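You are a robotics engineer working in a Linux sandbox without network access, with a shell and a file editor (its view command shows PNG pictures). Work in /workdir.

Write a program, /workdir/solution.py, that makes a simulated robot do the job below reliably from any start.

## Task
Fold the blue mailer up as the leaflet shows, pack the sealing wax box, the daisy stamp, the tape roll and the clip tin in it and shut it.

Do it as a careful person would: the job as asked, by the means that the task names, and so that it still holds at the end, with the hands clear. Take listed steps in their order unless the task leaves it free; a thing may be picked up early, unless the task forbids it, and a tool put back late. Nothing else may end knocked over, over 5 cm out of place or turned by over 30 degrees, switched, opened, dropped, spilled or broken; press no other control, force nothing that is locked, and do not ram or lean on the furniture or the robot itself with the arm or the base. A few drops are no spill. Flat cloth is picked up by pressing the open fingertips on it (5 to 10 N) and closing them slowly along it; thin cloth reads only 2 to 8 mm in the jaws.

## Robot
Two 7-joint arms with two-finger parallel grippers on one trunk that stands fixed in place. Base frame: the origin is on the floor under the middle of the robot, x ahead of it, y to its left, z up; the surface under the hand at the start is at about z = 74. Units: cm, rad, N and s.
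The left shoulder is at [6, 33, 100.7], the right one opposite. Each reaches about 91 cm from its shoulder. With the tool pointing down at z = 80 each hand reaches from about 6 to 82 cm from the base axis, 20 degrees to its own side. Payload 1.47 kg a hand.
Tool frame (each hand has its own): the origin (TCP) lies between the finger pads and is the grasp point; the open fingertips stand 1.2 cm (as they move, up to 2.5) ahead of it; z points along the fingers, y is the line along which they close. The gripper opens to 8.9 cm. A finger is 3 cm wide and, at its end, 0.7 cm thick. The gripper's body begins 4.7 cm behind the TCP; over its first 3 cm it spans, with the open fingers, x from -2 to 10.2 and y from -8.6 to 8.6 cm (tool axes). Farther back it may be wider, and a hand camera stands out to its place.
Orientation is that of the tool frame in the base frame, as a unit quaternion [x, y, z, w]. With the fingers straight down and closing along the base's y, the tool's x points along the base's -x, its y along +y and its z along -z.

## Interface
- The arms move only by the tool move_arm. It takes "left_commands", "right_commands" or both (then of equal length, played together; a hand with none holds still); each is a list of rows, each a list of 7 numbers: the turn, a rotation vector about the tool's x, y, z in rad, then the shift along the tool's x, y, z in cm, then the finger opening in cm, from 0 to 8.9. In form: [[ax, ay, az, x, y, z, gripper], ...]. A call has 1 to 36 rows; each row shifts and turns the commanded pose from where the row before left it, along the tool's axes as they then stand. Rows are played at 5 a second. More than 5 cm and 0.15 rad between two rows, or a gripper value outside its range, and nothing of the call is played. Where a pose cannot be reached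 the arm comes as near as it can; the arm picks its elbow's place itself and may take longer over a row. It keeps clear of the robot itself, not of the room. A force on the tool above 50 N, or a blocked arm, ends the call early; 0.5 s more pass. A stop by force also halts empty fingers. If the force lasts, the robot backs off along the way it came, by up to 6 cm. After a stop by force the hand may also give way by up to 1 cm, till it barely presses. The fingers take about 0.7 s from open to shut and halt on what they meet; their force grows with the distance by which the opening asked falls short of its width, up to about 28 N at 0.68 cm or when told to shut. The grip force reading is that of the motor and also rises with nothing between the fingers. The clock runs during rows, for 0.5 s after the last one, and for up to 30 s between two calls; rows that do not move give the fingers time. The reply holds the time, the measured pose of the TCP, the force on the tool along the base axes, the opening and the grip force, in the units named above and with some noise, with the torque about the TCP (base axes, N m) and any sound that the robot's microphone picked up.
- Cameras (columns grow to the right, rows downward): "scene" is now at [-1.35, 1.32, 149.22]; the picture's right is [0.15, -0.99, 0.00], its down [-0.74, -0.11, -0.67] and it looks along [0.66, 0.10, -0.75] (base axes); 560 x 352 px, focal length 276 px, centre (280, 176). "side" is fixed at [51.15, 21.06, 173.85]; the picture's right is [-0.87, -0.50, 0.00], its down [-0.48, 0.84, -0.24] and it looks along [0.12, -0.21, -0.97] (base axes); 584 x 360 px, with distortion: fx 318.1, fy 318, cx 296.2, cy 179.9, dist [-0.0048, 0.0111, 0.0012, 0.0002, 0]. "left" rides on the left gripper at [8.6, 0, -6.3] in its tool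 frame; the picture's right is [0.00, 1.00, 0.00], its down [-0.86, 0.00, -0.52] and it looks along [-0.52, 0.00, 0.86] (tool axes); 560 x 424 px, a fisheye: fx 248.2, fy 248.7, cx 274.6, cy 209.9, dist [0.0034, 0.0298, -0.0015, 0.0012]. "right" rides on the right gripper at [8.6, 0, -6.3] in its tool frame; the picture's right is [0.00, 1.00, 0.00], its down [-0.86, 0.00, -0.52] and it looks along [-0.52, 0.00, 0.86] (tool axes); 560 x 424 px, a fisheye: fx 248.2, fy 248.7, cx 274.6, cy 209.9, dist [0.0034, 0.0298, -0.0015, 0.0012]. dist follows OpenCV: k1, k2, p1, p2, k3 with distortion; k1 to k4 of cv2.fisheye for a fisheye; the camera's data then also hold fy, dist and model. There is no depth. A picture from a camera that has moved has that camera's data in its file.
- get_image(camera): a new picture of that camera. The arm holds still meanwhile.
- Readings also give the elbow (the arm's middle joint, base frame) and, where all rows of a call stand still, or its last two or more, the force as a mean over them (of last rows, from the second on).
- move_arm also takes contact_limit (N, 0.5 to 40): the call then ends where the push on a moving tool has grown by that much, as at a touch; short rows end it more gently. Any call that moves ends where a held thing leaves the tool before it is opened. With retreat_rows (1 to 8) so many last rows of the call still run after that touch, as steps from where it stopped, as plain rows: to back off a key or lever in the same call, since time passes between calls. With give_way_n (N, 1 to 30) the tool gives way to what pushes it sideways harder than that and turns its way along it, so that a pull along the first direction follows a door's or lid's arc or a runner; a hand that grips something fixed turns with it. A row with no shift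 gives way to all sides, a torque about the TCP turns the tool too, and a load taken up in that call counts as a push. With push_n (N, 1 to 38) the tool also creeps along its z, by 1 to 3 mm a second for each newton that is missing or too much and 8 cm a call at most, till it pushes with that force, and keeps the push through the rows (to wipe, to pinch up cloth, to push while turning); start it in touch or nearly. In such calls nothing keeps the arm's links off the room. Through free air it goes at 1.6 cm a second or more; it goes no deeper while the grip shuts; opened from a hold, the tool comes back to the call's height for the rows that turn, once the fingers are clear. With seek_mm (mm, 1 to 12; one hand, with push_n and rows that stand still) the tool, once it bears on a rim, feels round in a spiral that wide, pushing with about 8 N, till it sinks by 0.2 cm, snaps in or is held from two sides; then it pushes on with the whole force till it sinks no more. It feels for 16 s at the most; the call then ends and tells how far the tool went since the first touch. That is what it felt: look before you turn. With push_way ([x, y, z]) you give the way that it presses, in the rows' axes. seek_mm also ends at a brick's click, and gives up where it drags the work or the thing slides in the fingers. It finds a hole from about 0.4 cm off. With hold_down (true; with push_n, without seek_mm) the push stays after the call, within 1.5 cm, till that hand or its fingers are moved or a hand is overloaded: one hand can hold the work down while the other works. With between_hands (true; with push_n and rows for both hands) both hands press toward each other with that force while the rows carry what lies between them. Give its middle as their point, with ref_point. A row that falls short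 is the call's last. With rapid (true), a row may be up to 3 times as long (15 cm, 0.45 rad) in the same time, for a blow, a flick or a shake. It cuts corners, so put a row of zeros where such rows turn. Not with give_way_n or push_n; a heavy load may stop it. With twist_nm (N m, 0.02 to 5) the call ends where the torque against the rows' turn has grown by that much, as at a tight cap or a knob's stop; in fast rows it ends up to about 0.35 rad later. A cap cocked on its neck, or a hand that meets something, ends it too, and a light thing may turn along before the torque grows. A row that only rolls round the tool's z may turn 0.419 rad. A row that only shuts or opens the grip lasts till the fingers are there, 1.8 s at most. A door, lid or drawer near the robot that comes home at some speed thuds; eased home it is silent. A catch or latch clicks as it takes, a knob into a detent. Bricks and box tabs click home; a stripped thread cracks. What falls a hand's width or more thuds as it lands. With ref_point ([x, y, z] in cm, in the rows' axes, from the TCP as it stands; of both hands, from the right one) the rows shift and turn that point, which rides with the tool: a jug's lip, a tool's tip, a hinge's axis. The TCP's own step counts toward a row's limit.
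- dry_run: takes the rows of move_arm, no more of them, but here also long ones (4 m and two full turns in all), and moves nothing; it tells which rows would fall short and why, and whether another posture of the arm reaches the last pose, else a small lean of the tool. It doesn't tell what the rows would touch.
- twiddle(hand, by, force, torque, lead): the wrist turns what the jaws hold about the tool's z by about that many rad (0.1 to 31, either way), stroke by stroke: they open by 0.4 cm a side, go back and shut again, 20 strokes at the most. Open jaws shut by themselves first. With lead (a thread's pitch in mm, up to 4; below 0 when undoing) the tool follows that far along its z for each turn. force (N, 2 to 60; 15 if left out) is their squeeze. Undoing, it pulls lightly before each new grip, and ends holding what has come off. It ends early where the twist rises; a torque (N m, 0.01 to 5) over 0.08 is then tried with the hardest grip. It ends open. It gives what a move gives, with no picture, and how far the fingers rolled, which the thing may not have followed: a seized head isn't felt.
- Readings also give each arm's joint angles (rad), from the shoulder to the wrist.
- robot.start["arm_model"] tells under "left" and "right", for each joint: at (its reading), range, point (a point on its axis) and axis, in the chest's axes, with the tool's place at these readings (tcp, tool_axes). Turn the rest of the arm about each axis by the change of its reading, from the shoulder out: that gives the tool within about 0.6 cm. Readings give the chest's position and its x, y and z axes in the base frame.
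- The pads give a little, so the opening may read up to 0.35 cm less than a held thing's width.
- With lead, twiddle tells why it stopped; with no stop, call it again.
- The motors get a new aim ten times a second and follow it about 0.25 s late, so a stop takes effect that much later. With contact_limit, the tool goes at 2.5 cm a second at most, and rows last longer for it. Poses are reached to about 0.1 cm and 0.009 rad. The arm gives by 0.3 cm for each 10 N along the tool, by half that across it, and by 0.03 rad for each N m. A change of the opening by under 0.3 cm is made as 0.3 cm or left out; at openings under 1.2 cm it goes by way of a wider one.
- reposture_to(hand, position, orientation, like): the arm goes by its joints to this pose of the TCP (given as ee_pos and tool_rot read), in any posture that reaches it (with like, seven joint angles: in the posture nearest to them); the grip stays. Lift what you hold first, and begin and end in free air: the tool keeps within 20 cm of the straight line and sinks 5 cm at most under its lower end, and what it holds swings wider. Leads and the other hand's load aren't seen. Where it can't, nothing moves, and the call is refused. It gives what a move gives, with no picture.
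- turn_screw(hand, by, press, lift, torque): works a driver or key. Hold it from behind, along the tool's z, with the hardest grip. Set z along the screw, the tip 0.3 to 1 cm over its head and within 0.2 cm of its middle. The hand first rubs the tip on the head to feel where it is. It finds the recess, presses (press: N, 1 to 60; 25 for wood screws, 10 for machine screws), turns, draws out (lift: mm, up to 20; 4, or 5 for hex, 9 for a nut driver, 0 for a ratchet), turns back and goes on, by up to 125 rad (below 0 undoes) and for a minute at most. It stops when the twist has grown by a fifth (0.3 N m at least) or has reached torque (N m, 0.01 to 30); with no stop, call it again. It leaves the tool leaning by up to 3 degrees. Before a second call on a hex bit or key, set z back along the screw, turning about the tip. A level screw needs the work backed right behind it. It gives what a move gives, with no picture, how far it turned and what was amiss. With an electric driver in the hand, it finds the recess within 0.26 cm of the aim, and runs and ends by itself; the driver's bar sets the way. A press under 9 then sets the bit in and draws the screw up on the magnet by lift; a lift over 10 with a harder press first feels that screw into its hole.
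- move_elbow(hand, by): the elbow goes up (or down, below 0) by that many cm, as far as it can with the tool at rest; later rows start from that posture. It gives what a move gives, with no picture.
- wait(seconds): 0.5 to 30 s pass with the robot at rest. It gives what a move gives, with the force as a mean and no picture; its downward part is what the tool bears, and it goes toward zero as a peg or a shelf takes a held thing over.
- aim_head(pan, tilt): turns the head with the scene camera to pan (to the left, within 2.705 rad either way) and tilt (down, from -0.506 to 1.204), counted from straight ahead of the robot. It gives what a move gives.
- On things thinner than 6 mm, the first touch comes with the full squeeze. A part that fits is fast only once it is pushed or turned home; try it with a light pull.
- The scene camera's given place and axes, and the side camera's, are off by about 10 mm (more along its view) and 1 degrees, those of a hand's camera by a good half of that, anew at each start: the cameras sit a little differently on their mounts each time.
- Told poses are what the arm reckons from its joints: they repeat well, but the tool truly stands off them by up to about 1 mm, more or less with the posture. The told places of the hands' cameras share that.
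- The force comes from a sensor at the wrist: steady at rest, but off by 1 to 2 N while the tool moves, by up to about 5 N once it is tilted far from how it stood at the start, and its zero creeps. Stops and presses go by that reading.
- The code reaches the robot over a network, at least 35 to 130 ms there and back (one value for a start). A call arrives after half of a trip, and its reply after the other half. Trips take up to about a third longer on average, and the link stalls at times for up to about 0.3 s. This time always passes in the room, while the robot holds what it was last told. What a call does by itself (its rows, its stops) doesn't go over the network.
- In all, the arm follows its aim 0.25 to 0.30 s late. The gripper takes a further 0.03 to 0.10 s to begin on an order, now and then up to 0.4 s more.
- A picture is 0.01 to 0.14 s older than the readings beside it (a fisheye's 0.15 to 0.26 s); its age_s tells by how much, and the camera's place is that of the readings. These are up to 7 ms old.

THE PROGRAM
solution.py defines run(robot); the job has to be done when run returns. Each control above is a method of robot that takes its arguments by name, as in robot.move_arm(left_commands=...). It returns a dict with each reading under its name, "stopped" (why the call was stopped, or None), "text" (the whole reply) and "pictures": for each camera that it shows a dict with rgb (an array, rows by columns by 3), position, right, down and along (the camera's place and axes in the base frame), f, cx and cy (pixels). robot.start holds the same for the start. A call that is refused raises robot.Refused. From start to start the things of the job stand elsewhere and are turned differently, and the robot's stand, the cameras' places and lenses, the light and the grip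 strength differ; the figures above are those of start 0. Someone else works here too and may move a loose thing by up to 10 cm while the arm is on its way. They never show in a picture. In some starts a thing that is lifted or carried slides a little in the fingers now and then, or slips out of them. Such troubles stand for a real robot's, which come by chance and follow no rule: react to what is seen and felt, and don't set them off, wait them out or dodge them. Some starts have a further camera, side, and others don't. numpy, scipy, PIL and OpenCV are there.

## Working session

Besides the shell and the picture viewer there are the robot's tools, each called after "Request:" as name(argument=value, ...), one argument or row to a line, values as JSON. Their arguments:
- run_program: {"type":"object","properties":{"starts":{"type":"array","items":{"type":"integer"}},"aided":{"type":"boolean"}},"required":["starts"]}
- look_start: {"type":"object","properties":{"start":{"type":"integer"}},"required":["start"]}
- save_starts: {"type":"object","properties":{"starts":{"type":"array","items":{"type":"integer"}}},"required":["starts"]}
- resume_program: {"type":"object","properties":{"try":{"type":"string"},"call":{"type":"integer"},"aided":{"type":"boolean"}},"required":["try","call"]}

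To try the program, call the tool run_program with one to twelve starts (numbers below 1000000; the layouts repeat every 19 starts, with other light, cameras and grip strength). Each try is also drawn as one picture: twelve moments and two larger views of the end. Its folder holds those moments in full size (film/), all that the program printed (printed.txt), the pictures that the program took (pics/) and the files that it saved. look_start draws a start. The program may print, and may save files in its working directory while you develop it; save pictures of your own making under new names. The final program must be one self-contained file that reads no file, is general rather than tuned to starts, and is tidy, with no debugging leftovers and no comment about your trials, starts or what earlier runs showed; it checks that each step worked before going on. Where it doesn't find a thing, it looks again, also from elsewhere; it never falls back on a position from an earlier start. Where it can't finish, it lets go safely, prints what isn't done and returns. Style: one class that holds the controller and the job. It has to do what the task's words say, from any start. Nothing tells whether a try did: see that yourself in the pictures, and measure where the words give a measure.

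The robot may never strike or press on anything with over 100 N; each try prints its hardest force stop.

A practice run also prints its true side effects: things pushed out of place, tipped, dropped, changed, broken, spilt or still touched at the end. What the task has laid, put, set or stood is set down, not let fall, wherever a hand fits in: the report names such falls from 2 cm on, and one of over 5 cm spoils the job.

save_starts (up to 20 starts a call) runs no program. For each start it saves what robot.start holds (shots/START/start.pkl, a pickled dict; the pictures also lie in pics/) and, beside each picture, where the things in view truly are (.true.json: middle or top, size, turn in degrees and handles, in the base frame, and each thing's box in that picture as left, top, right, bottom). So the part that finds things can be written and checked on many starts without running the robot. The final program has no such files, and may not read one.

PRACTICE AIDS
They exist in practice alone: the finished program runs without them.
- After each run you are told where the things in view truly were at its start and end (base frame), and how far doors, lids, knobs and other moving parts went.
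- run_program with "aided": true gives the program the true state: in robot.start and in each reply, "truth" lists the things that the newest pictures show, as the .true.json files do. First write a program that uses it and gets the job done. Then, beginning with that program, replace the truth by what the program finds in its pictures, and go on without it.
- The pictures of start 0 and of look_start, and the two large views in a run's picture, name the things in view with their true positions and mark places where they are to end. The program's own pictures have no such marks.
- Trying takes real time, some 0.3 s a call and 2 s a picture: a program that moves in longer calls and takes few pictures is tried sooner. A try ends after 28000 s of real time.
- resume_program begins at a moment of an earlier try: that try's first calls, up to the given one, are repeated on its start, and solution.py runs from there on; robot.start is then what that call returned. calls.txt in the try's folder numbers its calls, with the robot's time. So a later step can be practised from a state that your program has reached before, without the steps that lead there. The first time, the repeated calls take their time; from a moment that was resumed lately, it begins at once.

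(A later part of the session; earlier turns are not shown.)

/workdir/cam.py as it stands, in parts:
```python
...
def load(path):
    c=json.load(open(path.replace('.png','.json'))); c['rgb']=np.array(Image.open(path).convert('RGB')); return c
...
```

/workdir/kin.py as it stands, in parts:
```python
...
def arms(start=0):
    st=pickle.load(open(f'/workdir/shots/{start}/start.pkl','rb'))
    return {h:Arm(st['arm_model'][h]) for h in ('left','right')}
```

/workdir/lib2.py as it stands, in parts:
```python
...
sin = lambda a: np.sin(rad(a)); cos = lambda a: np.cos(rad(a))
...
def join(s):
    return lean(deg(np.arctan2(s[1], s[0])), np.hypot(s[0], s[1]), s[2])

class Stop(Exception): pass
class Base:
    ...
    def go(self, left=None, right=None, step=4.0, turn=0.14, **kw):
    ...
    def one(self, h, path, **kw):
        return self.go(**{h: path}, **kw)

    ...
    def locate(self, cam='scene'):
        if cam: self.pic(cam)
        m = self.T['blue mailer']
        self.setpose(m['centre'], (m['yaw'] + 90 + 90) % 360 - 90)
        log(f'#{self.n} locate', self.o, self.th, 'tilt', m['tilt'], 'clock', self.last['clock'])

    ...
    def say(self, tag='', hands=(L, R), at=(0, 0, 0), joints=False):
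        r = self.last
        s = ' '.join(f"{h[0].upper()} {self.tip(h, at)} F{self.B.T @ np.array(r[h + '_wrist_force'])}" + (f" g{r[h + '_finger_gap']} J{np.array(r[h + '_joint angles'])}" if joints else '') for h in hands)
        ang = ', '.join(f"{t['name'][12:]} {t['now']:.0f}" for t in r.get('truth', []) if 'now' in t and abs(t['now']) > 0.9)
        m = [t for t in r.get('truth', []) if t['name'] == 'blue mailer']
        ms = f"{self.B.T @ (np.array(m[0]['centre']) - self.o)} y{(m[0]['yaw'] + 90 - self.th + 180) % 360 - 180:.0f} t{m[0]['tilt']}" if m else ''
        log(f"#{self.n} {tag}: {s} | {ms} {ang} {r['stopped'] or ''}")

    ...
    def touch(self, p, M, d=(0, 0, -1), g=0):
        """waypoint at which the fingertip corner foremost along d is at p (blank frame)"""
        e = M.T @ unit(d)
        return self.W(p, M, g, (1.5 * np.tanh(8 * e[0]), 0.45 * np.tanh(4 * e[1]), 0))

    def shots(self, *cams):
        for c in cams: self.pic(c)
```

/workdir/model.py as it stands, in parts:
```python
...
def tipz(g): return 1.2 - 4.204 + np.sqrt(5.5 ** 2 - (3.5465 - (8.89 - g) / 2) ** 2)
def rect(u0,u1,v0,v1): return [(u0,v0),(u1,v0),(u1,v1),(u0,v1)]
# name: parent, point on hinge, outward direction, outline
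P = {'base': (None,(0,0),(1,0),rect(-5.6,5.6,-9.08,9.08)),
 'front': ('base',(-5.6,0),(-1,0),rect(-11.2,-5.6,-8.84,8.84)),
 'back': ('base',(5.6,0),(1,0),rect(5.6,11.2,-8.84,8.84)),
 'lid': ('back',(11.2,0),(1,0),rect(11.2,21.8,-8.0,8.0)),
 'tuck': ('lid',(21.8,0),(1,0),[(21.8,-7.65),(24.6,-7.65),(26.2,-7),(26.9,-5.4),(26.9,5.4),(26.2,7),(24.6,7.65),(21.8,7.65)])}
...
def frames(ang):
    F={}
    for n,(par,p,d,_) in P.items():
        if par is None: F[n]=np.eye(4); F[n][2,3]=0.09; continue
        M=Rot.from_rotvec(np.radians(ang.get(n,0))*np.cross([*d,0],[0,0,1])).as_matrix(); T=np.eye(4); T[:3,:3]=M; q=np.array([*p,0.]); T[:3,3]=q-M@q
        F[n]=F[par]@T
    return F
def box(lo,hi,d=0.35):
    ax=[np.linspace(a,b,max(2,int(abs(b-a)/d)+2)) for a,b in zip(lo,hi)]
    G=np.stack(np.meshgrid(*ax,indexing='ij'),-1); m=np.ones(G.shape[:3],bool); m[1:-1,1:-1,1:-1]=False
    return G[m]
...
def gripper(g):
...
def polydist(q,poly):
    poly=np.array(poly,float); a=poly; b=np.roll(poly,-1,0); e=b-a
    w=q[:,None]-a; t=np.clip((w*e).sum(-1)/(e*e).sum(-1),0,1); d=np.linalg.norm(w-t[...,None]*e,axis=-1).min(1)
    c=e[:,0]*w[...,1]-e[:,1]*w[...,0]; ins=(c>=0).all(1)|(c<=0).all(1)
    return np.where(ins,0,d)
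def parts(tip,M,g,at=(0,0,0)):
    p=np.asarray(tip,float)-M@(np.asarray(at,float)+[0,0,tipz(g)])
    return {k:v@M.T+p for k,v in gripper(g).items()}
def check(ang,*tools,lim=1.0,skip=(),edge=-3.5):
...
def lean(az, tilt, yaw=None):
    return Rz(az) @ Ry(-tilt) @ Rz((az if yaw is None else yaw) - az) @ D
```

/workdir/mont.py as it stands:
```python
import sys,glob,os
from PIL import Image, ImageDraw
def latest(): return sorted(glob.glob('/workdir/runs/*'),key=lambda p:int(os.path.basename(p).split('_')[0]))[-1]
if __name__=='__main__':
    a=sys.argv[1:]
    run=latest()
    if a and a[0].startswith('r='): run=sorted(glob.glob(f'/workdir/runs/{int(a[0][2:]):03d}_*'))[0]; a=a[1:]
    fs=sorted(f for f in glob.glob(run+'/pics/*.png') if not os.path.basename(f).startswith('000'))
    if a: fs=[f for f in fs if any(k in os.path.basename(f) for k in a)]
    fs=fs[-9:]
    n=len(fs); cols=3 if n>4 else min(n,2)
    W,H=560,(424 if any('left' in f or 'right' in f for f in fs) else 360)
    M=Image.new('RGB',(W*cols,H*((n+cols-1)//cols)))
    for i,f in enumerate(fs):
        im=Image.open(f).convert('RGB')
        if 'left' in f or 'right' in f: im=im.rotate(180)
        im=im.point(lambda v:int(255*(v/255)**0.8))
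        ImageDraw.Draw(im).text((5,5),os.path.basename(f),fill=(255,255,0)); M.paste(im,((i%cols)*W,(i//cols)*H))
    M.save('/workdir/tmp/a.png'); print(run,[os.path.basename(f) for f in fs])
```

```bash
cd /workdir
cat >> model.py <<'E'
def corner(M,d):
    e=M.T@(np.asarray(d,float)/np.linalg.norm(d)); return (1.5*np.tanh(8*e[0]),0.45*np.tanh(4*e[1]),0)
def on(ang,n,u,v,side=-1):
    T=frames(ang)[n]; return (T@[u,v,side*.09,1])[:3], -side*T[:3,2]
_C={}
def clear(ang,tool,target=(),other=None,edge=-3.5,cap=2.5):
    tip,M,g,at=tool
    if g not in _C:
        G=gripper(g); _C[g]=(np.concatenate([G[k][::3] for k in G if k.startswith('pad')]),np.concatenate([G[k][::5] for k in G if not k.startswith('pad')]))
    p=np.asarray(tip,float)-M@(np.asarray(at,float)+[0,0,tipz(g)]); pad,rest=[x@M.T+p for x in _C[g]]; both=np.r_[pad,rest]
    best=min(cap,rest[rest[:,0]>edge,2].min(initial=9),pad[:,2].min()+.8); pen=0
    for n,T in frames(ang).items():
        if n=='base' or abs(T[2,2])>.999: continue
        q=((rest if n in target else both)-T[:3,3])@T[:3,:3]; m=abs(q[:,2])<best
        if m.any(): best=min(best,np.hypot(polydist(q[m,:2],P[n][3]),q[m,2]).min())
        if n in target:
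            q=(pad-T[:3,3])@T[:3,:3]; m=polydist(q[:,:2],P[n][3])==0
            if m.any(): pen=max(pen,min(q[m,2].max(),-q[m,2].min()))
    if other is not None: best=min(best,other.query(rest[::2])[0].min()-1)
    return best-4*max(0,pen-.15)
def tree(t):
    from scipy.spatial import cKDTree
    return cKDTree(np.concatenate(list(parts(*t).values()))[::2])
def table(ang,p,d,target,azs,tilts,yaws,other=None,g=0):
    for yaw in yaws:
        print(f'  yaw{yaw:5d} '+' | '.join(' '.join(f'{max(-.9,clear(ang,(p,M,g,corner(M,d)),target,other)):4.1f}' for M in [lean(a,t,yaw) for t in tilts]) for a in azs))
E
cat > tmp/c2.py <<'E'
import sys; sys.path.insert(0,'/workdir')
from model import *
Mh=lean(90,25,180); hold=((1.8,-4.5,.18),Mh,0,corner(Mh,(0,0,-1))); H=tree(hold)
for a in (0,45,90,120,150): print(a,check({'back':76,'lid':-5,'front':a},hold,skip=('base',),lim=1.5))
azs=(-120,-90,-60,-30,0); tilts=(15,35,55)
print(azs,tilts)
for b in (0,50,100,135,165):
    ang={'back':77,'lid':-5,'front':76,'earbL':b,'earfL':85}
    p,d=on(ang,'earbL',7.8,8.84+3.4); print('back ear',b,p.round(1),d.round(2))
    table(ang,p,d,('earbL',),azs,tilts,(-180,-135,-90,0,90),H)
E
time python3 tmp/c2.py
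```

```text
0 0box/lid 0.7, 0box/wingR 0.3
45 0box/lid 0.7, 0box/wingR 0.3
90 0box/lid 0.7, 0box/wingR 0.3
120 0box/lid 0.7, 0box/wingR 0.3
150 0pad+/front 1.1, 0pad-/front 1.1, 0box/lid 0.7, 0box/wingR 0.3
(-120, -90, -60, -30, 0) (15, 35, 55)
back ear 0 [ 6.2 12.2  2.2] [-0.97  0.    0.22]
  yaw -180  0.0  0.0  1.5 | -0.9 -0.9  1.0 | -0.9 -0.9 -0.9 | -0.9 -0.9 -0.9 | -0.9 -0.9 -0.9
  yaw -135 -0.9  1.0  0.7 | -0.9 -0.9  0.3 | -0.9 -0.9 -0.9 | -0.9 -0.9 -0.9 | -0.9 -0.9 -0.9
  yaw  -90 -0.9 -0.9  0.5 | -0.9 -0.9 -0.9 | -0.9 -0.9 -0.9 | -0.9 -0.9 -0.9 | -0.9 -0.9 -0.9
  yaw    0  0.0  0.0  1.4 | -0.9 -0.9  1.0 | -0.9 -0.9 -0.9 | -0.9 -0.9 -0.9 | -0.9 -0.9 -0.9
  yaw   90 -0.9 -0.9 -0.9 | -0.9 -0.9 -0.9 | -0.9 -0.9 -0.9 | -0.9 -0.9 -0.9 | -0.9 -0.9 -0.9
back ear 50 [ 3.6 11.1  2.8] [-0.63 -0.77  0.14]
  yaw -180 -0.6  0.0  0.3 | -0.7  0.6  1.8 | -0.9  1.2  1.9 | -0.9 -0.9 -0.7 | -0.9 -0.9 -0.9
  yaw -135  0.0  0.0  1.2 |  0.0  0.5  1.7 |  0.1  2.0  2.0 | -0.5  0.2 -0.6 | -0.9 -0.9 -0.9
  yaw  -90 -0.2  0.8  0.0 | -0.4  1.6  1.1 | -0.4  1.6  1.5 | -0.9  0.1  0.8 | -0.9 -0.9 -0.9
  yaw    0 -0.6  0.0  0.4 | -0.4  0.6  1.8 | -0.1  1.1  1.8 | -0.9 -0.9 -0.7 | -0.9 -0.9 -0.9
  yaw   90 -0.2  0.0 -0.9 | -0.4  1.6 -0.9 | -0.4  1.7 -0.7 | -0.9  0.0  0.9 | -0.9 -0.9 -0.9
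back ear 100 [2.8 8.3 3. ] [ 0.17 -0.98 -0.04]
  yaw -180 -0.4  0.0  0.0 |  0.7  1.1  1.1 |  0.6  1.4  1.6 |  0.3  0.8  0.9 | -0.3 -0.9 -0.9
  yaw -135 -0.2  0.0  0.1 |  0.0  0.1  1.2 |  0.7  1.8  1.6 |  1.3  2.1  0.7 |  0.9  0.5 -0.3
  yaw  -90  0.0  0.0  0.0 |  0.6  0.7  1.3 |  1.5  2.2  1.6 |  2.1  1.0  0.4 |  2.0  0.0  0.0
  yaw    0 -0.6  1.1  0.0 | -0.4  0.6  1.1 | -0.5  0.3  1.5 | -0.9  0.8  0.9 | -0.9 -0.9 -0.9
  yaw   90  0.0  0.0 -0.5 |  0.6  0.7 -0.9 |  1.5  2.1 -0.7 |  2.0  1.0  0.4 |  1.9  0.0  0.0
back ear 135 [3.7 6.5 2.8] [ 0.69 -0.71 -0.16]
  yaw -180  0.0  0.0  0.0 |  0.9  0.6  1.4 |  2.1  1.4  0.8 |  1.9  0.8  0.0 |  2.1  0.9  0.0
  yaw -135 -0.8 -0.5 -0.3 | -0.3  0.5  0.3 |  0.9  1.3  0.6 |  1.2  1.0  0.0 |  0.8  0.2  0.0
  yaw  -90 -0.0  0.0  0.0 |  0.0  0.0  0.5 |  0.8  0.9  0.7 |  1.6  0.0  0.0 |  0.5  0.2  0.0
  yaw    0  0.0  0.1  0.0 |  0.0  0.0  1.8 |  0.0  0.0  0.8 |  0.1  0.8  0.0 |  0.1  0.9  0.0
  yaw   90 -0.0  0.0 -0.7 |  0.0  0.0 -0.9 |  0.8  1.2 -0.9 |  1.6  0.0  0.0 |  1.9  0.1  0.0
back ear 165 [5.2 5.6 2.5] [ 0.94 -0.26 -0.22]
  yaw -180  0.0  0.0 -0.9 |  0.0  0.0  0.1 |  0.9  0.9  0.2 |  0.9  0.3  0.0 |  1.0  0.7  0.0
  yaw -135 -0.6 -0.9 -0.9 | -0.0  0.0  0.0 |  0.4  0.6  0.1 |  1.0  0.1  0.0 |  1.0  0.0  0.0
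  yaw  -90 -0.9 -0.9 -0.9 | -0.5 -0.4 -0.3 |  0.0  0.4  0.0 |  0.1  0.2  0.0 | -0.4 -0.9 -0.2
  yaw    0  0.0  0.0 -0.9 |  0.0  0.0  0.9 |  0.0  0.0  0.1 |  0.0  0.9  0.0 |  0.1  0.7  0.0
  yaw   90 -0.9 -0.9 -0.9 | -0.5 -0.4 -0.9 |  0.0  0.4  0.0 |  0.1  0.1  0.0 |  0.4  0.1  0.0
real	0m3.443s
user	0m3.433s
sys	0m0.109s
```

```bash
cd /workdir && cat > tmp/c2.py <<'E'
import sys; sys.path.insert(0,'/workdir')
from model import *
Mh=lean(90,25,180); hold=((1.5,-4.5,.18),Mh,0,corner(Mh,(0,0,-1))); H=tree(hold)
azs=(-150,-120,-90,-60,-30); tilts=(10,22,35)
print(azs,tilts)
for b in (0,50,100,135,165):
    ang={'back':77,'lid':-5,'front':76,'earbL':85,'earfL':b}
    p,d=on(ang,'earfL',-7.8,8.84+3.4); print('front ear',b,p.round(1),d.round(2))
    table(ang,p,d,('earfL',),azs,tilts,(-180,-135,-90,90),H)
E
time python3 tmp/c2.py
```

```text
(-150, -120, -90, -60, -30) (10, 22, 35)
front ear 0 [-6.2 12.2  2.2] [0.97 0.   0.24]
  yaw -180 -0.9 -0.9 -0.9 | -0.9 -0.9 -0.9 | -0.3  0.4  0.6 |  0.6  1.8  1.8 |  1.3  1.8  1.4
  yaw -135 -0.9 -0.9 -0.9 | -0.9 -0.9 -0.9 | -0.9 -0.9 -0.9 | -0.9  0.2  1.4 | -0.8  1.1  2.0
  yaw  -90 -0.9 -0.9 -0.9 | -0.9 -0.9 -0.9 | -0.9 -0.9 -0.9 | -0.9 -0.6  0.3 | -0.9  0.0  1.2
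  yaw   90 -0.9 -0.9 -0.9 | -0.9 -0.9 -0.9 | -0.9 -0.9 -0.9 | -0.9 -0.5  0.2 | -0.9  0.1  1.2
front ear 50 [-3.7 11.1  2.8] [ 0.62 -0.77  0.16]
  yaw -180 -0.9 -0.9 -0.9 | -0.4  0.7  1.2 |  0.2  1.5  2.2 |  0.4  1.8  2.0 |  0.3  1.4  1.7
  yaw -135 -0.9 -0.9 -0.9 | -0.8 -0.2  0.3 | -0.3  0.6  1.4 | -0.1  0.9  2.0 | -0.3  0.6  1.8
  yaw  -90 -0.4 -0.1 -0.6 |  0.4  1.1  1.6 |  1.0  1.9  1.9 |  1.2  2.1  2.0 |  1.1  1.9  2.3
  yaw   90 -0.4 -0.0 -0.5 |  0.4  1.1  1.7 |  1.0  1.8  1.9 |  1.3  2.0  1.9 |  1.1  1.9  2.2
front ear 100 [-2.9  8.3  3. ] [-0.17 -0.98 -0.04]
  yaw -180  0.1  0.4 -0.0 |  0.3  1.3  1.4 |  0.4  1.2  1.1 |  0.3  1.1  1.3 |  0.1  0.5  0.7
  yaw -135  1.6  1.3  0.0 |  1.7  1.6  1.5 |  1.8  1.8  1.7 |  2.0  2.1  2.0 |  1.7  1.7  1.6
  yaw  -90  1.9  1.7  0.0 |  2.0  2.4  2.2 |  1.9  2.4  2.1 |  1.7  2.0  2.4 |  1.5  1.4  1.6
  yaw   90  2.1  1.6  0.0 |  2.1  2.5  2.2 |  2.1  2.5  2.1 |  1.9  2.2  2.3 |  1.7  1.7  1.6
front ear 135 [-3.7  6.5  2.8] [-0.69 -0.71 -0.17]
  yaw -180  2.2  1.3  0.0 |  2.2  1.8  1.4 |  2.1  2.2  2.0 |  1.9  1.8  1.8 |  1.4  0.8  0.1
  yaw -135  2.1  1.7  0.0 |  2.0  1.9  1.2 |  1.9  2.0  2.0 |  1.7  1.8  1.5 |  1.5  1.2  0.7
  yaw  -90  1.4  1.3  0.0 |  1.8  1.9  0.9 |  1.6  1.9  1.7 |  1.3  1.3  0.9 |  0.7  0.1 -0.7
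  yaw   90  2.2  1.3  0.0 |  2.1  2.0  0.8 |  1.9  1.9  1.7 |  1.7  1.5  1.3 |  1.1  0.2 -0.7
front ear 165 [-5.2  5.6  2.5] [-0.94 -0.26 -0.23]
  yaw -180  0.9  0.9  0.0 |  0.9  0.9  0.8 |  0.9  0.9  0.9 |  0.9  0.9  0.6 |  1.0  0.5 -0.9
  yaw -135  0.9  0.9  0.0 |  0.8  0.9  0.9 |  0.7  0.7  0.6 |  0.6  0.5 -0.2 |  0.6 -0.7 -0.9
  yaw  -90  0.7  0.7  0.2 |  0.5  0.5  0.5 | -0.0 -0.1 -0.1 | -0.5 -0.9 -0.9 | -0.8 -0.9 -0.9
  yaw   90  0.7  0.7  0.1 |  0.5  0.5  0.5 | -0.0 -0.1 -0.1 | -0.5 -0.9 -0.9 | -0.8 -0.9 -0.9
real	0m3.043s
user	0m3.174s
sys	0m0.068s
```

```bash
cd /workdir && tail -3 runs/019_start17/calls.txt | cut -c1-200; python3 - <<'E'
m=open('model.py').read()
mod=m[m.index('def rect('):m.index('def box(')]+m[m.index('def on('):m.index('_C={}')]
s=open('lib2.py').read()
s=s.replace("class Stop(",mod+"class Stop(")
open('lib2.py','w').write(s)
E
cat >> steps.py <<'E'

    def hold(self, s, z):
        """the hand on side s presses on the floor of the box"""
        return self.touch([1.3, 4.5 * s, z], lean(-90 * s, 25, -180 * s))

    def press(self, s):
        h = L if s > 0 else R
        self.one(h, [self.touch([-3, 6 * s, 14], lean(-90 * s, 25, -180 * s)), self.hold(s, 7), self.hold(s, 0.8)])
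        self.one(h, [self.hold(s, -0.6)] * 2, step=0.7)
        self.say('held', (h,), joints=True)

    def unpress(self, s):
        self.one(L if s > 0 else R, [self.hold(s, 2), self.hold(s, 8), self.touch([-4, 6 * s, 18], lean(-90 * s, 25, -180 * s))])

    def fold_front(self, s=-1):
        h = L if s > 0 else R; v = 4.5 * s
        M = lean(0, 35); F = (1, 0, 0)
        self.one(h, [self.touch([-15, v, 14], M, F), self.touch([-14, v, -1.8], M, F), self.touch([-9.9, v, -1.8], M, F)])
        arc = lambda a: self.touch([-5.6 - 4.4 * cos(a), v, 4.4 * sin(a)], lean(0, np.interp(a, [120, 160], [35, 20])), F)
        prev = -20
        for a1 in (90, 140, 150, 158):
            self.one(h, [arc(a) for a in np.linspace(prev, a1, 2 + int((a1 - prev) / 10))[1:]]); self.say(f'arc {a1}', at=(1.5, 0, 0)); prev = a1
        self.one(h, [arc(a) for a in np.linspace(150, 60, 7)] + [self.touch([-11, v, 5], M, F), self.touch([-12, v, 12], M, F)]); self.say('back')

    def fold_ear(self, s, t, wall=76):
        h = L if s > 0 else R; n = 'ear' + 'fb'[t > 0] + 'RL'[s > 0]
        K = np.array([(0, -110, 55), (50, -85, 50), (100, -60, 42), (135, -55, 25), (165, -45, 20)] if t > 0 else
                     [(0, -50, 25), (50, -75, 28), (100, -100, 22), (135, -110, 18), (165, -120, 15)])
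        def at(b, off=0, dz=0, out=0):
            p, d = on({'back': wall, 'front': wall, n: b}, n, 7.8 * t, (8.84 + 3.4 + out) * s)
            M = lean(s * np.interp(b, K[:, 0], K[:, 1]), np.interp(b, K[:, 0], K[:, 2]), -180 * s)
            return self.touch(p - off * d + [0, 0, dz], M, d)
        self.one(h, [at(0, 1.5, 10, 6), at(0, 1.5, 1.5, 4), at(0, 1.2)] if t > 0 else [at(0, 2.5, 9), at(0, 1.5)])
        prev = 0
        for b1 in (50, 100, 140, 165):
            self.one(h, [at(b) for b in np.linspace(prev, b1, 5)[1:]]); self.say(f'{n} {b1}'); prev = b1
        self.one(h, [at(b) for b in np.linspace(160, 70, 6)] + [at(70, 1, 8, 0)]); self.say('back')
E
cat > exp.py <<'E'

def main(b):
    b.locate(); b.gap = {L: 0, R: 0}
    b.go(right=b.touch([-12, -10, 20], lean(20, 35)))
    b.press(1); b.fold_front(-1); b.locate()
    b.fold_ear(-1, -1); b.fold_ear(-1, 1); b.shots('scene', 'side'); b.say()
E
./mk
```

```text
41 69.8 s move_arm
42 72.2 s move_arm
43 72.2 s get_image
```

Request:
resume_program(
  try="019_start17",
  call=43,
  aided=true,
)

```text
start 17: the program ran to its end; ended at 93 s after 12 calls; force stops 0; side effects: mailer is still touched; picture: runs/020_start17/film.png
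truly, at the start (base frame, cm): blue mailer middle [60.5, 23.2, 74.1], turned -60.0 degrees; sealing wax box middle [66.9, -16.2, 75.4], turned -82.0 degrees; blue mailer inside top [60.9, 23.4, 74.2], turned -60.0 degrees; daisy stamp middle [56.9, -7.6, 75.5], turned -175.0 degrees; tape roll middle [64.8, -5.9, 75.4], turned -168.0 degrees; clip tin middle [59.2, -18.3, 75.4], turned -153.0 degrees; gift tray middle [62.1, -12.6, 74.6], turned -168.0 degrees; blue mailer left front ear middle [47.6, 28.8, 74.1], turned to -0.0 degrees (shut 90.0, open 0.0); blue mailer front wall middle [53.2, 19.0, 74.1], turned to 0.0 degrees (shut 90.0, open 0.0); blue mailer right front ear middle [59.1, 9.3, 74.1], turned to -0.0 degrees (shut 90.0, open 0.0); blue mailer left outer wall middle [54.5, 33.5, 74.1], turned to -0.0 degrees (shut 90.0, open 0.0); blue mailer left wall top middle [52.9, 36.2, 74.1], turned to 0.0 degrees (shut 90.0, open 0.0); blue mailer left inner wall middle [51.4, 38.8, 74.1], turned to 0.0 degrees (shut 90.0, open 0.0); blue mailer right inner wall middle [69.6, 7.6, 74.1], turned to 0.0 degrees (shut 90.0, open 0.0); blue mailer left back ear middle [62.0, 37.2, 74.1], turned to 0.0 degrees (shut 90.0, open 0.0); blue mailer right wall top middle [68.1, 10.3, 74.1], turned to 0.0 degrees (shut 90.0, open 0.0)
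truly, at the end (base frame, cm): blue mailer middle [52.2, 25.2, 74.1], turned -80.0 degrees; sealing wax box middle [66.9, -16.2, 75.4], turned -82.0 degrees; blue mailer inside top [52.6, 25.3, 74.2], turned -80.0 degrees; daisy stamp middle [56.9, -7.6, 75.5], turned -175.0 degrees; tape roll middle [64.8, -5.9, 75.4], turned -168.0 degrees; clip tin middle [59.2, -18.3, 75.4], turned -153.0 degrees; blue mailer back wall middle [58.5, 26.3, 76.9], turned to 75.0 degrees (shut 90.0, open 0.0); blue mailer left outer wall middle [50.2, 37.0, 74.1], turned to 0.0 degrees (shut 90.0, open 0.0); blue mailer left back ear middle [56.7, 37.5, 76.6], turned to -4.5 degrees (shut 90.0, open 0.0); blue mailer front wall middle [46.2, 24.2, 76.9], turned to 78.8 degrees (shut 90.0, open 0.0); blue mailer left front ear middle [43.9, 35.2, 76.7], turned to -9.2 degrees (shut 90.0, open 0.0); blue mailer left wall top middle [49.7, 40.0, 74.1], turned to 0.1 degrees (shut 90.0, open 0.0); blue mailer lid middle [61.1, 26.7, 84.8], turned to -5.3 degrees (shut 90.0, open 0.0); blue mailer left lid wing middle [59.4, 37.0, 84.9], turned to 0.0 degrees (shut 90.0, open 0.0); blue mailer left inner wall middle [49.2, 43.0, 74.1], turned to 0.0 degrees (shut 90.0, open 0.0); blue mailer right front ear middle [47.7, 13.0, 76.7], turned to -9.2 degrees (shut 90.0, open 0.0)
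truly, parts that move: blue mailer left front ear turns from 90 (shut) to 0 (open) degrees: -0 at the start, -24.8 to -0 on the way, -9.2 at the end; blue mailer front wall turns from 90 (shut) to 0 (open) degrees: 0 at the start, 0 to 149.6 on the way, 78.8 at the end; blue mailer right front ear turns from 90 (shut) to 0 (open) degrees: -0 at the start, -24.8 to -0 on the way, -9.2 at the end; blue mailer left outer wall turns from 90 (shut) to 0 (open) degrees: -0 at the start, -0 to 0.5 on the way, 0 at the end; blue mailer left wall top turns from 90 (shut) to 0 (open) degrees: 0 at the start, 0 to 0.1 on the way, 0.1 at the end; blue mailer left inner wall turns from 90 (shut) to 0 (open) degrees: 0 at the start, 0 to 0 on the way, 0 at the end; blue mailer right inner wall turns from 90 (shut) to 0 (open) degrees: 0 at the start, 0 to 0 on the way, -0 at the end; blue mailer left back ear turns from 90 (shut) to 0 (open) degrees: 0 at the start, -4.5 to 0 on the way, -4.5 at the end
```

```bash
cd /workdir && ./lg; python3 mont.py $(ls runs/020*/pics/*.png | tail -2 | xargs -n1 basename)
```

```text
== /workdir/runs/020_start17
#1 locate [51.9 25.2 74. ] 8.0 tilt 0 clock 72.2
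#4 held: L [1.28 4.09 0.24] F[-3.13  0.74 13.3 ] g0.0 J[ 0.34  0.95 -0.81  1.75 -1.91 -1.19 -0.94] | [0.  0.  0.1] y0 t0 back wall 76, left back ear -4, front wall 1, lid -5, right back ear -4 
#6 arc 90: L [-0.13  4.1   0.22] F[-1.67  0.34 12.9 ] R [-5.62 -4.51  4.52] F[-0.42 -0.14  2.8 ] | [ 0.1  -0.01  0.1 ] y1 t0 front wall 89, back wall 76, left back ear -4, lid -5 
#7 arc 140: L [-0.12  4.1   0.23] F[-1.06  0.35 12.7 ] R [-2.34 -4.57  2.91] F[-2.61 -0.64  4.  ] | [ 0.1  -0.01  0.1 ] y1 t0 front wall 139, back wall 76, right front ear -2, left front ear -2, left back ear -4, lid -5 
#8 arc 150: L [-0.09  4.1   0.23] F[-0.44  0.47 12.5 ] R [-1.95 -4.55  2.57] F[-3.97 -1.66  6.4 ] | [ 0.2  -0.03  0.1 ] y1 t0 front wall 145, back wall 76, right front ear -13, left front ear -13, left back ear -4, lid -5 
#9 arc 158: L [-0.02  4.11  0.23] F[ 0.83  0.89 12.1 ] R [-1.55 -4.51  2.29] F[-5.   -3.24 10.3 ] | [ 0.3  -0.04  0.1 ] y2 t0 front wall 150, right front ear -25, back wall 75, left front ear -25, left back ear -4, lid -5 
#10 !! right hand out of reach, approached as far as the arm can: row 10 (row 10: the arm would meet the other arm; short by 0.6 cm and 0.0 rad)
#10 resync right 0.52 0.005 [1.894, 0.576, -0.848, 1.981, -0.232, 0.445, 1.257]
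#10 STOP: L [1.48 4.11 0.24] F[ 0.35  1.06 12.4 ] g0.0 J[ 0.34  0.95 -0.81  1.75 -1.91 -1.19 -0.94] R [-13.21  -4.59  10.62] F[1.02 0.77 2.6 ] g0.0 J[ 1.89  0.58 -0.85  1.98 -0.23  0.45  1.26] | [ 0.3  -0.04  0.1 ] y2 t0 back wall 75, left back ear -4, front wall 79, left front ear -9, lid -5, right front ear -9 
/workdir/runs/020_start17 ['072_scene.png', '073_side.png']
```

View /workdir/tmp/a.png

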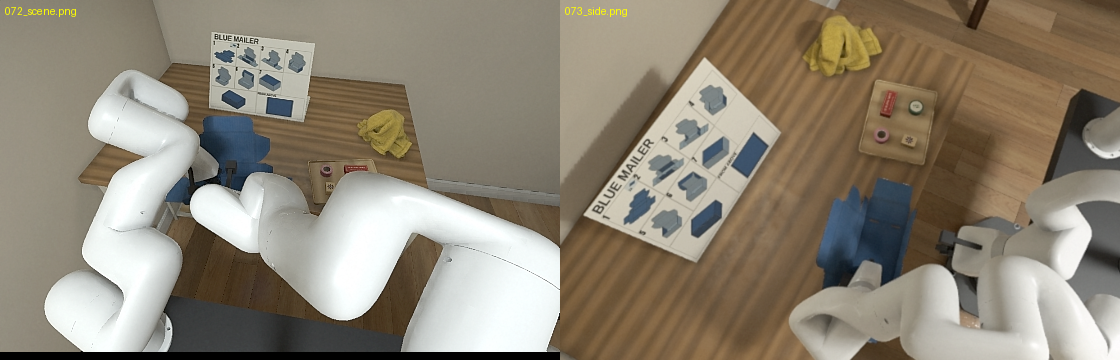

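```bash
cd /workdir && cat kin.py && python3 - <<'E'
import pickle,numpy as np
np.set_printoptions(precision=2,suppress=True,linewidth=200)
for s in range(19):
    d=pickle.load(open(f'shots/{s}/start.pkl','rb'))
    print(s,d['chest position'],np.array(d['left_joint angles']),d['left_elbow'],np.array(d['right_joint angles']),d['right_elbow'])
for h in ('left','right'):
  for j in d['arm_model'][h]['joints'] if isinstance(d['arm_model'][h],dict) and 'joints' in d['arm_model'][h] else [d['arm_model'][h]]: print(j)
E
```

```text
import numpy as np, pickle
from scipy.spatial.transform import Rotation as Rot
class Arm:
    def __init__(s, m, chest=(0,0,100.7)):
        s.q0=np.array(m['at']); s.rng=np.array(m['range']); s.pt=np.array(m['point'])+chest; s.ax=np.array(m['axis']); s.ax/=np.linalg.norm(s.ax,axis=1)[:,None]
        s.tcp=np.array(m['tcp'])+chest; s.M=Rot.from_matrix(np.array(m['tool_axes']).T).as_matrix()
    def fk(s,q):
        Rm=np.eye(3); t=np.zeros(3); P=[];A=[]
        for i in range(7):
            p=Rm@s.pt[i]+t; a=Rm@s.ax[i]; P.append(p); A.append(a)
            th=q[i]-s.q0[i]; K=np.array([[0,-a[2],a[1]],[a[2],0,-a[0]],[-a[1],a[0],0]]); Q=np.eye(3)+np.sin(th)*K+(1-np.cos(th))*K@K
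            Rm=Q@Rm; t=Q@(t-p)+p
        return Rm@s.tcp+t, Rm@s.M, np.array(P), np.array(A)
    def ik(s,q,p,M,it=30):
        q=np.array(q,float)
        for k in range(it):
            c,N,P,A=s.fk(q)
            e=np.r_[(p-c)/30,Rot.from_matrix(M@N.T).as_rotvec()]
            if np.linalg.norm(e)<1e-3: break
            J=np.vstack([np.cross(A,c-P).T/30,A.T])
            m=np.minimum(q-s.rng[:,0],s.rng[:,1]-q); w=np.clip(m/0.4,0.05,1)
            d=w*((J*w).T@np.linalg.solve((J*w)@(J*w).T+2e-3*np.eye(6),e))
            q=np.clip(q+d*min(1,0.3/np.abs(d).max()),s.rng[:,0],s.rng[:,1])
        c,N,P,A=s.fk(q)
        return q,np.linalg.norm(p-c),Rot.from_matrix(M@N.T).magnitude()
def arms(start=0):
    st=pickle.load(open(f'/workdir/shots/{start}/start.pkl','rb'))
    return {h:Arm(st['arm_model'][h]) for h in ('left','right')}
0 [-0.01, 0.0, 100.71] [ 1.64 -0.46 -1.21  2.07 -0.45  1.27 -2.53] [11.7, 44.0, 127.78] [-1.06  0.64  1.5   1.71 -0.65  1.41 -2.6 ] [19.31, -45.99, 124.03]
1 [-0.02, 0.01, 100.69] [ 0.69 -0.16 -0.22  2.16 -0.04  1.14 -2.65] [6.98, 33.69, 130.41] [ 1.91 -0.65 -1.53  1.88 -0.67  1.35 -2.58] [16.81, -47.9, 124.11]
2 [-0.0, 0.01, 100.7] [ 1.85 -0.58 -1.35  2.06 -0.59  1.28 -2.4 ] [15.21, 46.0, 125.8] [ 1.42 -0.53 -0.82  2.08 -0.38  1.45 -2.42] [8.0, -45.21, 127.8]
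3 [-0.0, 0.01, 100.71] [ 0.59 -0.29 -0.29  2.25 -0.09  1.18 -2.79] [3.8, 36.3, 130.18] [ 1.62 -0.72 -1.07  2.15 -0.62  1.42 -2.36] [11.4, -50.09, 124.5]
4 [-0.01, -0.01, 100.71] [ 0.67 -0.35 -0.27  2.13 -0.09  1.35 -2.71] [2.6, 37.39, 129.89] [-0.64  0.14 -0.06  1.82  0.01  1.18  2.43] [13.29, -38.9, 128.89]
5 [0.01, -0.02, 100.71] [ 1.39 -0.28 -0.94  2.11 -0.24  1.21 -2.59] [9.21, 38.89, 129.71] [ 1.46 -0.3  -0.87  2.03 -0.24  1.31 -2.48] [9.41, -38.88, 129.69]
6 [-0.01, -0.0, 100.71] [ 0.68 -0.28 -0.24  2.02 -0.07  1.39 -2.68] [4.31, 35.99, 130.32] [-1.09  0.54  1.54  1.9  -0.57  1.28 -2.51] [17.7, -44.0, 125.8]
7 [-0.01, 0.0, 100.69] [ 1.06 -0.36 -0.38  2.05 -0.13  1.43 -2.42] [4.81, 39.1, 129.82] [ 1.22 -0.35 -1.02  2.02 -0.3   1.32 -2.83] [7.71, -41.4, 129.19]
8 [-0.0, -0.01, 100.7] [ 1.33 -0.61 -0.99  2.25 -0.52  1.3  -2.55] [6.9, 48.12, 126.41] [ 0.82 -0.16 -0.31  1.97 -0.05  1.33 -2.62] [7.3, -34.01, 130.39]
9 [0.01, 0.0, 100.69] [ 1.38 -0.35 -1.01  2.11 -0.31  1.24 -2.64] [9.0, 41.09, 129.19] [ 1.42 -0.5  -0.85  2.15 -0.38  1.35 -2.43] [8.21, -44.4, 128.1]
10 [-0.0, -0.02, 100.71] [ 1.46 -0.71 -0.81  2.09 -0.49  1.59 -2.36] [7.88, 49.81, 125.21] [ 0.53 -0.09 -0.01  2.03  0.    1.2  -2.62] [8.3, -31.71, 130.41]
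11 [0.0, 0.0, 100.7] [ 0.69 -0.2  -0.23  2.14 -0.05  1.2  -2.66] [6.11, 34.49, 130.41] [ 1.47 -0.44 -0.86  2.02 -0.33  1.43 -2.44] [8.99, -42.82, 128.6]
12 [-0.0, 0.01, 100.71] [ 1.07 -0.43 -0.4   2.1  -0.16  1.44 -2.42] [4.11, 40.7, 129.41] [ 1.43 -0.47 -0.85  2.1  -0.35  1.38 -2.44] [8.4, -43.69, 128.39]
13 [0.01, 0.01, 100.72] [ 0.69 -0.27 -0.24  2.   -0.07  1.4  -2.68] [4.61, 35.8, 130.31] [-0.35 -0.26 -0.44  2.26 -0.12  1.12  2.42] [2.4, -34.1, 130.19]
14 [-0.01, -0.0, 100.7] [ 1.4  -0.45 -1.05  2.18 -0.41  1.22 -2.61] [8.69, 44.01, 128.19] [ 0.03  0.18 -0.7   1.79  0.12  1.22  2.44] [15.21, -36.11, 128.79]
15 [-0.01, 0.0, 100.71] [ 0.66 -0.35 -0.26  2.06 -0.09  1.42 -2.71] [2.6, 37.32, 130.01] [ 0.64 -0.12 -0.14  2.08 -0.02  1.18 -2.63] [7.79, -32.6, 130.39]
16 [0.01, -0.0, 100.7] [ 0.66 -0.37 -0.28  2.17 -0.1   1.33 -2.71] [2.32, 37.79, 129.78] [ 1.39 -0.6  -0.84  2.19 -0.44  1.4  -2.4 ] [7.41, -47.1, 126.89]
17 [0.0, -0.01, 100.7] [ 0.64 -0.4  -0.27  2.11 -0.1   1.43 -2.73] [1.4, 38.2, 129.6] [ 0.82 -0.15 -0.32  2.07 -0.05  1.22 -2.62] [7.48, -33.7, 130.39]
18 [-0.01, -0.0, 100.7] [ 0.67 -0.33 -0.26  2.05 -0.08  1.41 -2.71] [3.11, 37.01, 130.09] [ 0.7  -0.13 -0.19  1.95 -0.03  1.33 -2.62] [7.49, -32.99, 130.4]
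{'at': [0.66619, -0.33179, -0.25517, 2.04989, -0.08343, 1.41319, -2.70456], 'range': [[-3.05433, 3.05433], [-2.02458, 2.05949], [-3.05433, 3.05433], [-0.05236, 3.15905], [-3.05433, 3.05433], [-1.65806, 3.10669], [-3.05433, 3.05433]], 'point': [[6.0, 33.0, 0.0], [6.0, 33.0, 0.0], [-1.5, 38.9, 27.7], [3.09, 36.97, 29.36], [35.1, 22.71, 31.64], [35.1, 22.71, 31.64], [41.99, 19.49, 21.94]], 'axis': [[0.0, 0.0, -1.0], [0.618, 0.7862, 0.0], [0.2561, -0.2013, -0.9455], [0.4104, 0.9082, -0.0822], [-0.8947, 0.4185, 0.1562], [0.4237, 0.9058, 0.0001], [-0.0007, 0.0003, 1.0]], 'slides': [False, False, False, False, False, False, False], 'tcp': [42.0, 19.49, 6.96], 'tool_axes': [[-1.0, 0.0005, -0.0007], [0.0005, 1.0, -0.0003], [0.0007, -0.0003, -1.0]]}
{'at': [0.69813, -0.13474, -0.18658, 1.94709, -0.02566, 1.32697, -2.62183], 'range': [[-3.05433, 3.05433], [-2.02458, 2.05949], [-3.05433, 3.05433], [-0.05236, 3.15905], [-3.05433, 3.05433], [-1.65806, 3.10669], [-3.05433, 3.05433]], 'point': [[6.0, -33.0, 0.0], [6.0, -33.0, 0.0], [2.98, -35.53, 29.03], [7.53, -32.99, 29.73], [38.1, -15.74, 28.98], [38.1, -15.74, 28.98], [44.7, -11.97, 19.28]], 'axis': [[0.0, 0.0, 1.0], [-0.6428, 0.7661, 0.0], [-0.1029, -0.0864, 0.9909], [-0.4908, 0.8709, 0.0249], [0.8425, 0.4816, -0.2414], [-0.4963, 0.8681, 0.0], [0.0001, 0.0, -1.0]], 'slides': [False, False, False, False, False, False, False], 'tcp': [44.7, -11.97, 4.3], 'tool_axes': [[-1.0, 0.0004, -0.0001], [0.0004, 1.0, 0.0], [0.0001, 0.0, -1.0]]}
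```

```bash
cd /workdir && cat > tmp/k.py <<'E'
import sys; sys.path.insert(0,'/workdir')
from model import *; import kin
np.set_printoptions(precision=2,suppress=True)
A=kin.arms(18)
def solve(h,p,M,q):
    a=A[h]; q=np.array(q,float)
    for i in range(12):
        q[2]*=0.3; q,e1,e2=a.ik(q,np.array(p,float),M)
    return q,round(e1,2),a.fk(q)[2][3]
print(solve('left',(42,36,103),lean(0,0,-90),[0,0,0,2,0,1.2,-1.5]))
print(solve('right',(45,-8,103),lean(0,0,90),[0.5,0,0,2,0,1.2,-1]))
for yaw in (-180,-145):
    M=lean(-90,25,yaw); print(yaw,solve('left',(53,29.5,76.3),M,[0,0.5,0,2,0,1.2,-2.5]))
    M=lean(-110,55,yaw); print(yaw,solve('left',(58,28,77),M,[0,0.5,0,2,0.8,1.2,-2.5]))
    M=lean(110,55,-yaw); print(yaw,solve('right',(58,10,77),M,[0.5,0.5,0,2,0.8,1.2,-2.5]))
E
python3 tmp/k.py
```

```text
(array([-0.08, -0.4 , -0.  ,  2.25, -0.  ,  1.29, -1.65]), np.float64(0.0), array([ -0.5 ,  32.48, 129.75]))
(array([ 0.57, -0.05,  0.  ,  1.92,  0.  ,  1.28, -1.  ]), np.float64(0.02), array([  9.12, -31.  , 130.24]))
-180 (array([-1.1 ,  0.74,  1.01,  2.21, -0.33,  0.6 , -3.05]), np.float64(0.0), array([ 19.92,  50.44, 120.4 ]))
-180 (array([-1.03,  1.39,  1.19,  1.55, -0.36,  1.28, -3.05]), np.float64(0.0), array([ 25.11,  55.6 , 103.92]))
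-180 (array([-0.11,  1.19,  0.83,  1.41,  0.29,  0.78, -3.05]), np.float64(0.0), array([ 34.79, -32.17, 108.24]))
-145 (array([-0.4 ,  0.42,  0.34,  2.2 ,  0.51,  0.64, -3.04]), np.float64(0.0), array([ 21.9 ,  37.87, 125.39]))
-145 (array([-0.39,  0.88,  0.22,  1.53,  0.62,  1.38, -3.05]), np.float64(0.01), array([ 30.29,  41.72, 115.53]))
-145 (array([ 0.43,  0.98,  0.  ,  1.34,  1.14,  1.11, -2.81]), np.float64(0.0), array([ 30.78, -21.51, 112.53]))
```

```bash
cd /workdir && cat > tmp/c2.py <<'E'
import sys; sys.path.insert(0,'/workdir')
from model import *
for t,u in ((20,1.6),(30,1.8)):
  Mh=lean(90,t,-90); hold=((u,-4.5,.18),Mh,0,corner(Mh,(0,0,-1))); H=tree(hold)
  for a in (90,120,150): print(t,a,check({'back':76,'lid':-5,'front':a},hold,skip=('base',),lim=1.5))
Mh=lean(90,20,-90); hold=((1.6,-4.5,.18),Mh,0,corner(Mh,(0,0,-1))); H=tree(hold)
azs=(-120,-90,-60,-30); tilts=(15,25,35)
print(azs,tilts)
for b in (0,50,100,135,165):
    ang={'back':77,'lid':-5,'front':76,'earbL':0,'earfL':b}
    p,d=on(ang,'earfL',-7.8,8.84+3.4); print('front ear',b)
    table(ang,p,d,('earfL',),azs,tilts,(-120,-30,0,30),H)
azs=(-120,-105,-90,-75,-60); tilts=(35,45,55)
print(azs,tilts)
for b in (0,50,100,135,165):
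    ang={'back':77,'lid':-5,'front':76,'earbL':b,'earfL':85}
    p,d=on(ang,'earbL',7.8,8.84+3.4); print('back ear',b)
    table(ang,p,d,('earbL',),azs,tilts,(-120,0,20),H)
E
time python3 tmp/c2.py
```

```text
20 90 0link-/back 0.9, 0link-/lid 0.8, 0body/back 1.1, 0body/lid 0.9, 0body/earbR 1.5, 0body/wingR 0.9
20 120 0link+/front 1.1, 0link-/back 0.9, 0link-/lid 0.8, 0body/back 1.1, 0body/lid 0.9, 0body/earbR 1.5, 0body/wingR 0.9
20 150 0pad+/front 1.3, 0link-/back 0.9, 0link-/lid 0.8, 0body/back 1.1, 0body/lid 0.9, 0body/earbR 1.5, 0body/wingR 0.9
30 90 0link-/back 0.5, 0link-/lid 0.5, 0link-/wingR 0.9, 0body/back 0.6, 0body/lid 0.7, 0body/earbR 0.6, 0body/wingR 0.6
30 120 0link+/front 0.8, 0link-/back 0.5, 0link-/lid 0.5, 0link-/wingR 0.9, 0body/front 0.9, 0body/back 0.6, 0body/lid 0.7, 0body/earfR 1.0, 0body/earbR 0.6, 0body/wingR 0.6
30 150 0pad+/front 1.5, 0link-/back 0.5, 0link-/lid 0.5, 0link-/wingR 0.9, 0body/back 0.6, 0body/lid 0.7, 0body/earbR 0.6, 0body/wingR 0.6
(-120, -90, -60, -30) (15, 25, 35)
front ear 0
  yaw -120 -0.9 -0.9 -0.9 | -0.9 -0.9 -0.9 | -0.9 -0.2  0.6 | -0.4  0.6  1.5
  yaw  -30 -0.9 -0.9 -0.9 | -0.6 -0.2  0.4 |  0.5  1.5  1.6 |  1.2  1.7  1.3
  yaw    0 -0.9 -0.9 -0.9 |  0.1  0.4  0.6 |  1.3  1.7  1.9 |  1.3  1.8  1.5
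  yaw   30 -0.9 -0.9 -0.9 | -0.9 -0.7 -0.5 | -0.0  1.0  1.7 |  0.7  1.6  1.7
front ear 50
  yaw -120 -0.2  0.4  0.7 |  0.6  1.2  1.8 |  0.8  1.7  2.3 |  0.6  1.5  2.1
  yaw  -30  1.1  1.6  0.8 |  1.7  2.0  2.3 |  1.6  2.0  2.0 |  1.4  1.7  1.9
  yaw    0  0.0  0.4  1.1 |  0.7  1.6  2.1 |  0.8  1.8  2.0 |  0.5  1.4  1.7
  yaw   30 -0.9 -0.4  0.1 | -0.6  0.1  0.9 | -0.5  0.3  0.9 | -0.7 -0.0  0.7
front ear 100
  yaw -120  2.3  2.5  2.1 |  2.3  2.3  2.2 |  2.1  2.1  2.1 |  1.8  1.7  1.6
  yaw  -30  0.9  1.0  0.0 |  0.8  1.0  1.0 |  0.3  0.7  0.7 | -0.3 -0.2 -0.1
  yaw    0 -0.5  0.0  0.1 | -0.4  0.0  0.1 |  0.9  1.7  1.9 |  0.4  0.5  0.5
  yaw   30  2.0  2.3  1.8 |  2.1  2.3  2.5 |  2.0  2.1  2.3 |  1.3  1.4  1.4
front ear 135
  yaw -120  2.2  2.2  1.7 |  2.0  2.0  2.0 |  1.6  1.7  1.5 |  1.2  1.0  0.5
  yaw  -30  0.2  0.0  0.0 |  1.7  1.8  1.8 |  1.1  1.0  1.0 |  0.4 -0.1 -0.6
  yaw    0  0.0  0.0  0.0 |  0.6  0.3  0.1 |  1.8  1.7  1.6 |  1.3  0.8  0.1
  yaw   30  0.8  1.7  1.3 |  1.8  1.9  1.9 |  1.8  1.7  1.5 |  1.5  1.2  0.7
front ear 165
  yaw -120  0.8  0.8  0.9 |  0.6  0.6  0.6 |  0.2 -0.2 -0.7 | -0.3 -0.9 -0.9
  yaw  -30  1.0  0.5  0.0 |  0.9  0.9  0.9 |  0.6  0.4 -0.1 |  0.0 -0.9 -0.9
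  yaw    0  0.4  0.0  0.0 |  0.9  0.9  0.9 |  0.9  0.9  0.6 |  1.0 -0.0 -0.9
  yaw   30  0.9  1.0  0.2 |  0.8  0.8  0.8 |  0.7  0.6  0.3 |  0.6 -0.7 -0.9
(-120, -105, -90, -75, -60) (35, 45, 55)
back ear 0
  yaw -120  0.4  0.1  0.4 | -0.1 -0.1 -0.2 | -0.9 -0.8 -0.9 | -0.9 -0.9 -0.9 | -0.9 -0.9 -0.9
  yaw    0  0.0  0.4  1.4 |  0.0  0.5  1.5 | -0.9  0.2  1.0 | -0.9 -0.9 -0.8 | -0.9 -0.9 -0.9
  yaw   20  0.2  1.3 -0.5 |  0.0  0.8  1.2 | -0.8  0.3  1.6 | -0.9 -0.5 -0.1 | -0.9 -0.9 -0.9
back ear 50
  yaw -120  0.1  1.2  1.1 |  0.1  0.9  1.3 |  0.7  1.4  1.5 |  1.2  2.1  1.9 |  2.0  2.2  2.2
  yaw    0  0.0  0.0  0.4 |  0.0  0.3  1.1 |  0.6  0.8  1.8 |  1.7  2.1  2.2 |  1.1  1.4  1.8
  yaw   20  0.0  0.0 -0.3 |  0.1  0.5  1.3 |  0.6  1.3  1.8 |  0.8  2.0  2.0 |  1.8  2.0  2.1
back ear 100
  yaw -120  0.0  0.0  0.3 |  0.0  0.0  0.3 |  0.4  0.7  1.4 |  1.3  1.9  1.6 |  2.1  2.1  1.9
  yaw    0  1.1  0.1  0.0 |  1.1  1.1  1.1 |  0.6  1.1  1.1 |  0.2  1.4  1.7 |  0.3  1.6  1.5
  yaw   20  0.0  0.0  0.0 |  0.0  0.0  0.0 |  0.6  0.8  1.0 |  0.8  0.8  0.9 |  0.9  1.0  1.1
back ear 135
  yaw -120 -0.6 -0.5 -0.4 |  0.0  0.0  0.0 |  0.0  0.1  0.1 |  0.2  0.5  1.3 |  0.9  1.1  1.1
  yaw    0  0.1  0.0  0.0 |  0.1  1.0  0.6 |  0.0  1.4  1.8 |  0.0  0.2  0.8 |  0.0  0.5  0.8
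  yaw   20 -0.0  0.0  0.0 |  0.5  0.0  0.0 |  1.5  2.0  1.8 |  0.5  1.3  1.1 |  0.7  0.9  0.6
back ear 165
  yaw -120 -0.9 -0.9 -0.9 | -0.7 -0.8 -0.9 |  0.0  0.0  0.0 |  0.1  0.0  0.1 |  0.6  0.1  0.0
  yaw    0  0.0  0.0 -0.9 |  0.0  0.0  0.0 |  0.0  0.9  0.9 |  0.0  0.0  0.5 |  0.0  0.1  0.1
  yaw   20 -0.3 -0.7 -0.9 |  0.0  0.0  0.0 |  0.6  0.5  0.3 |  0.6  0.9  1.0 |  0.0  0.2  0.5
real	0m4.727s
user	0m4.783s
sys	0m0.112s
```

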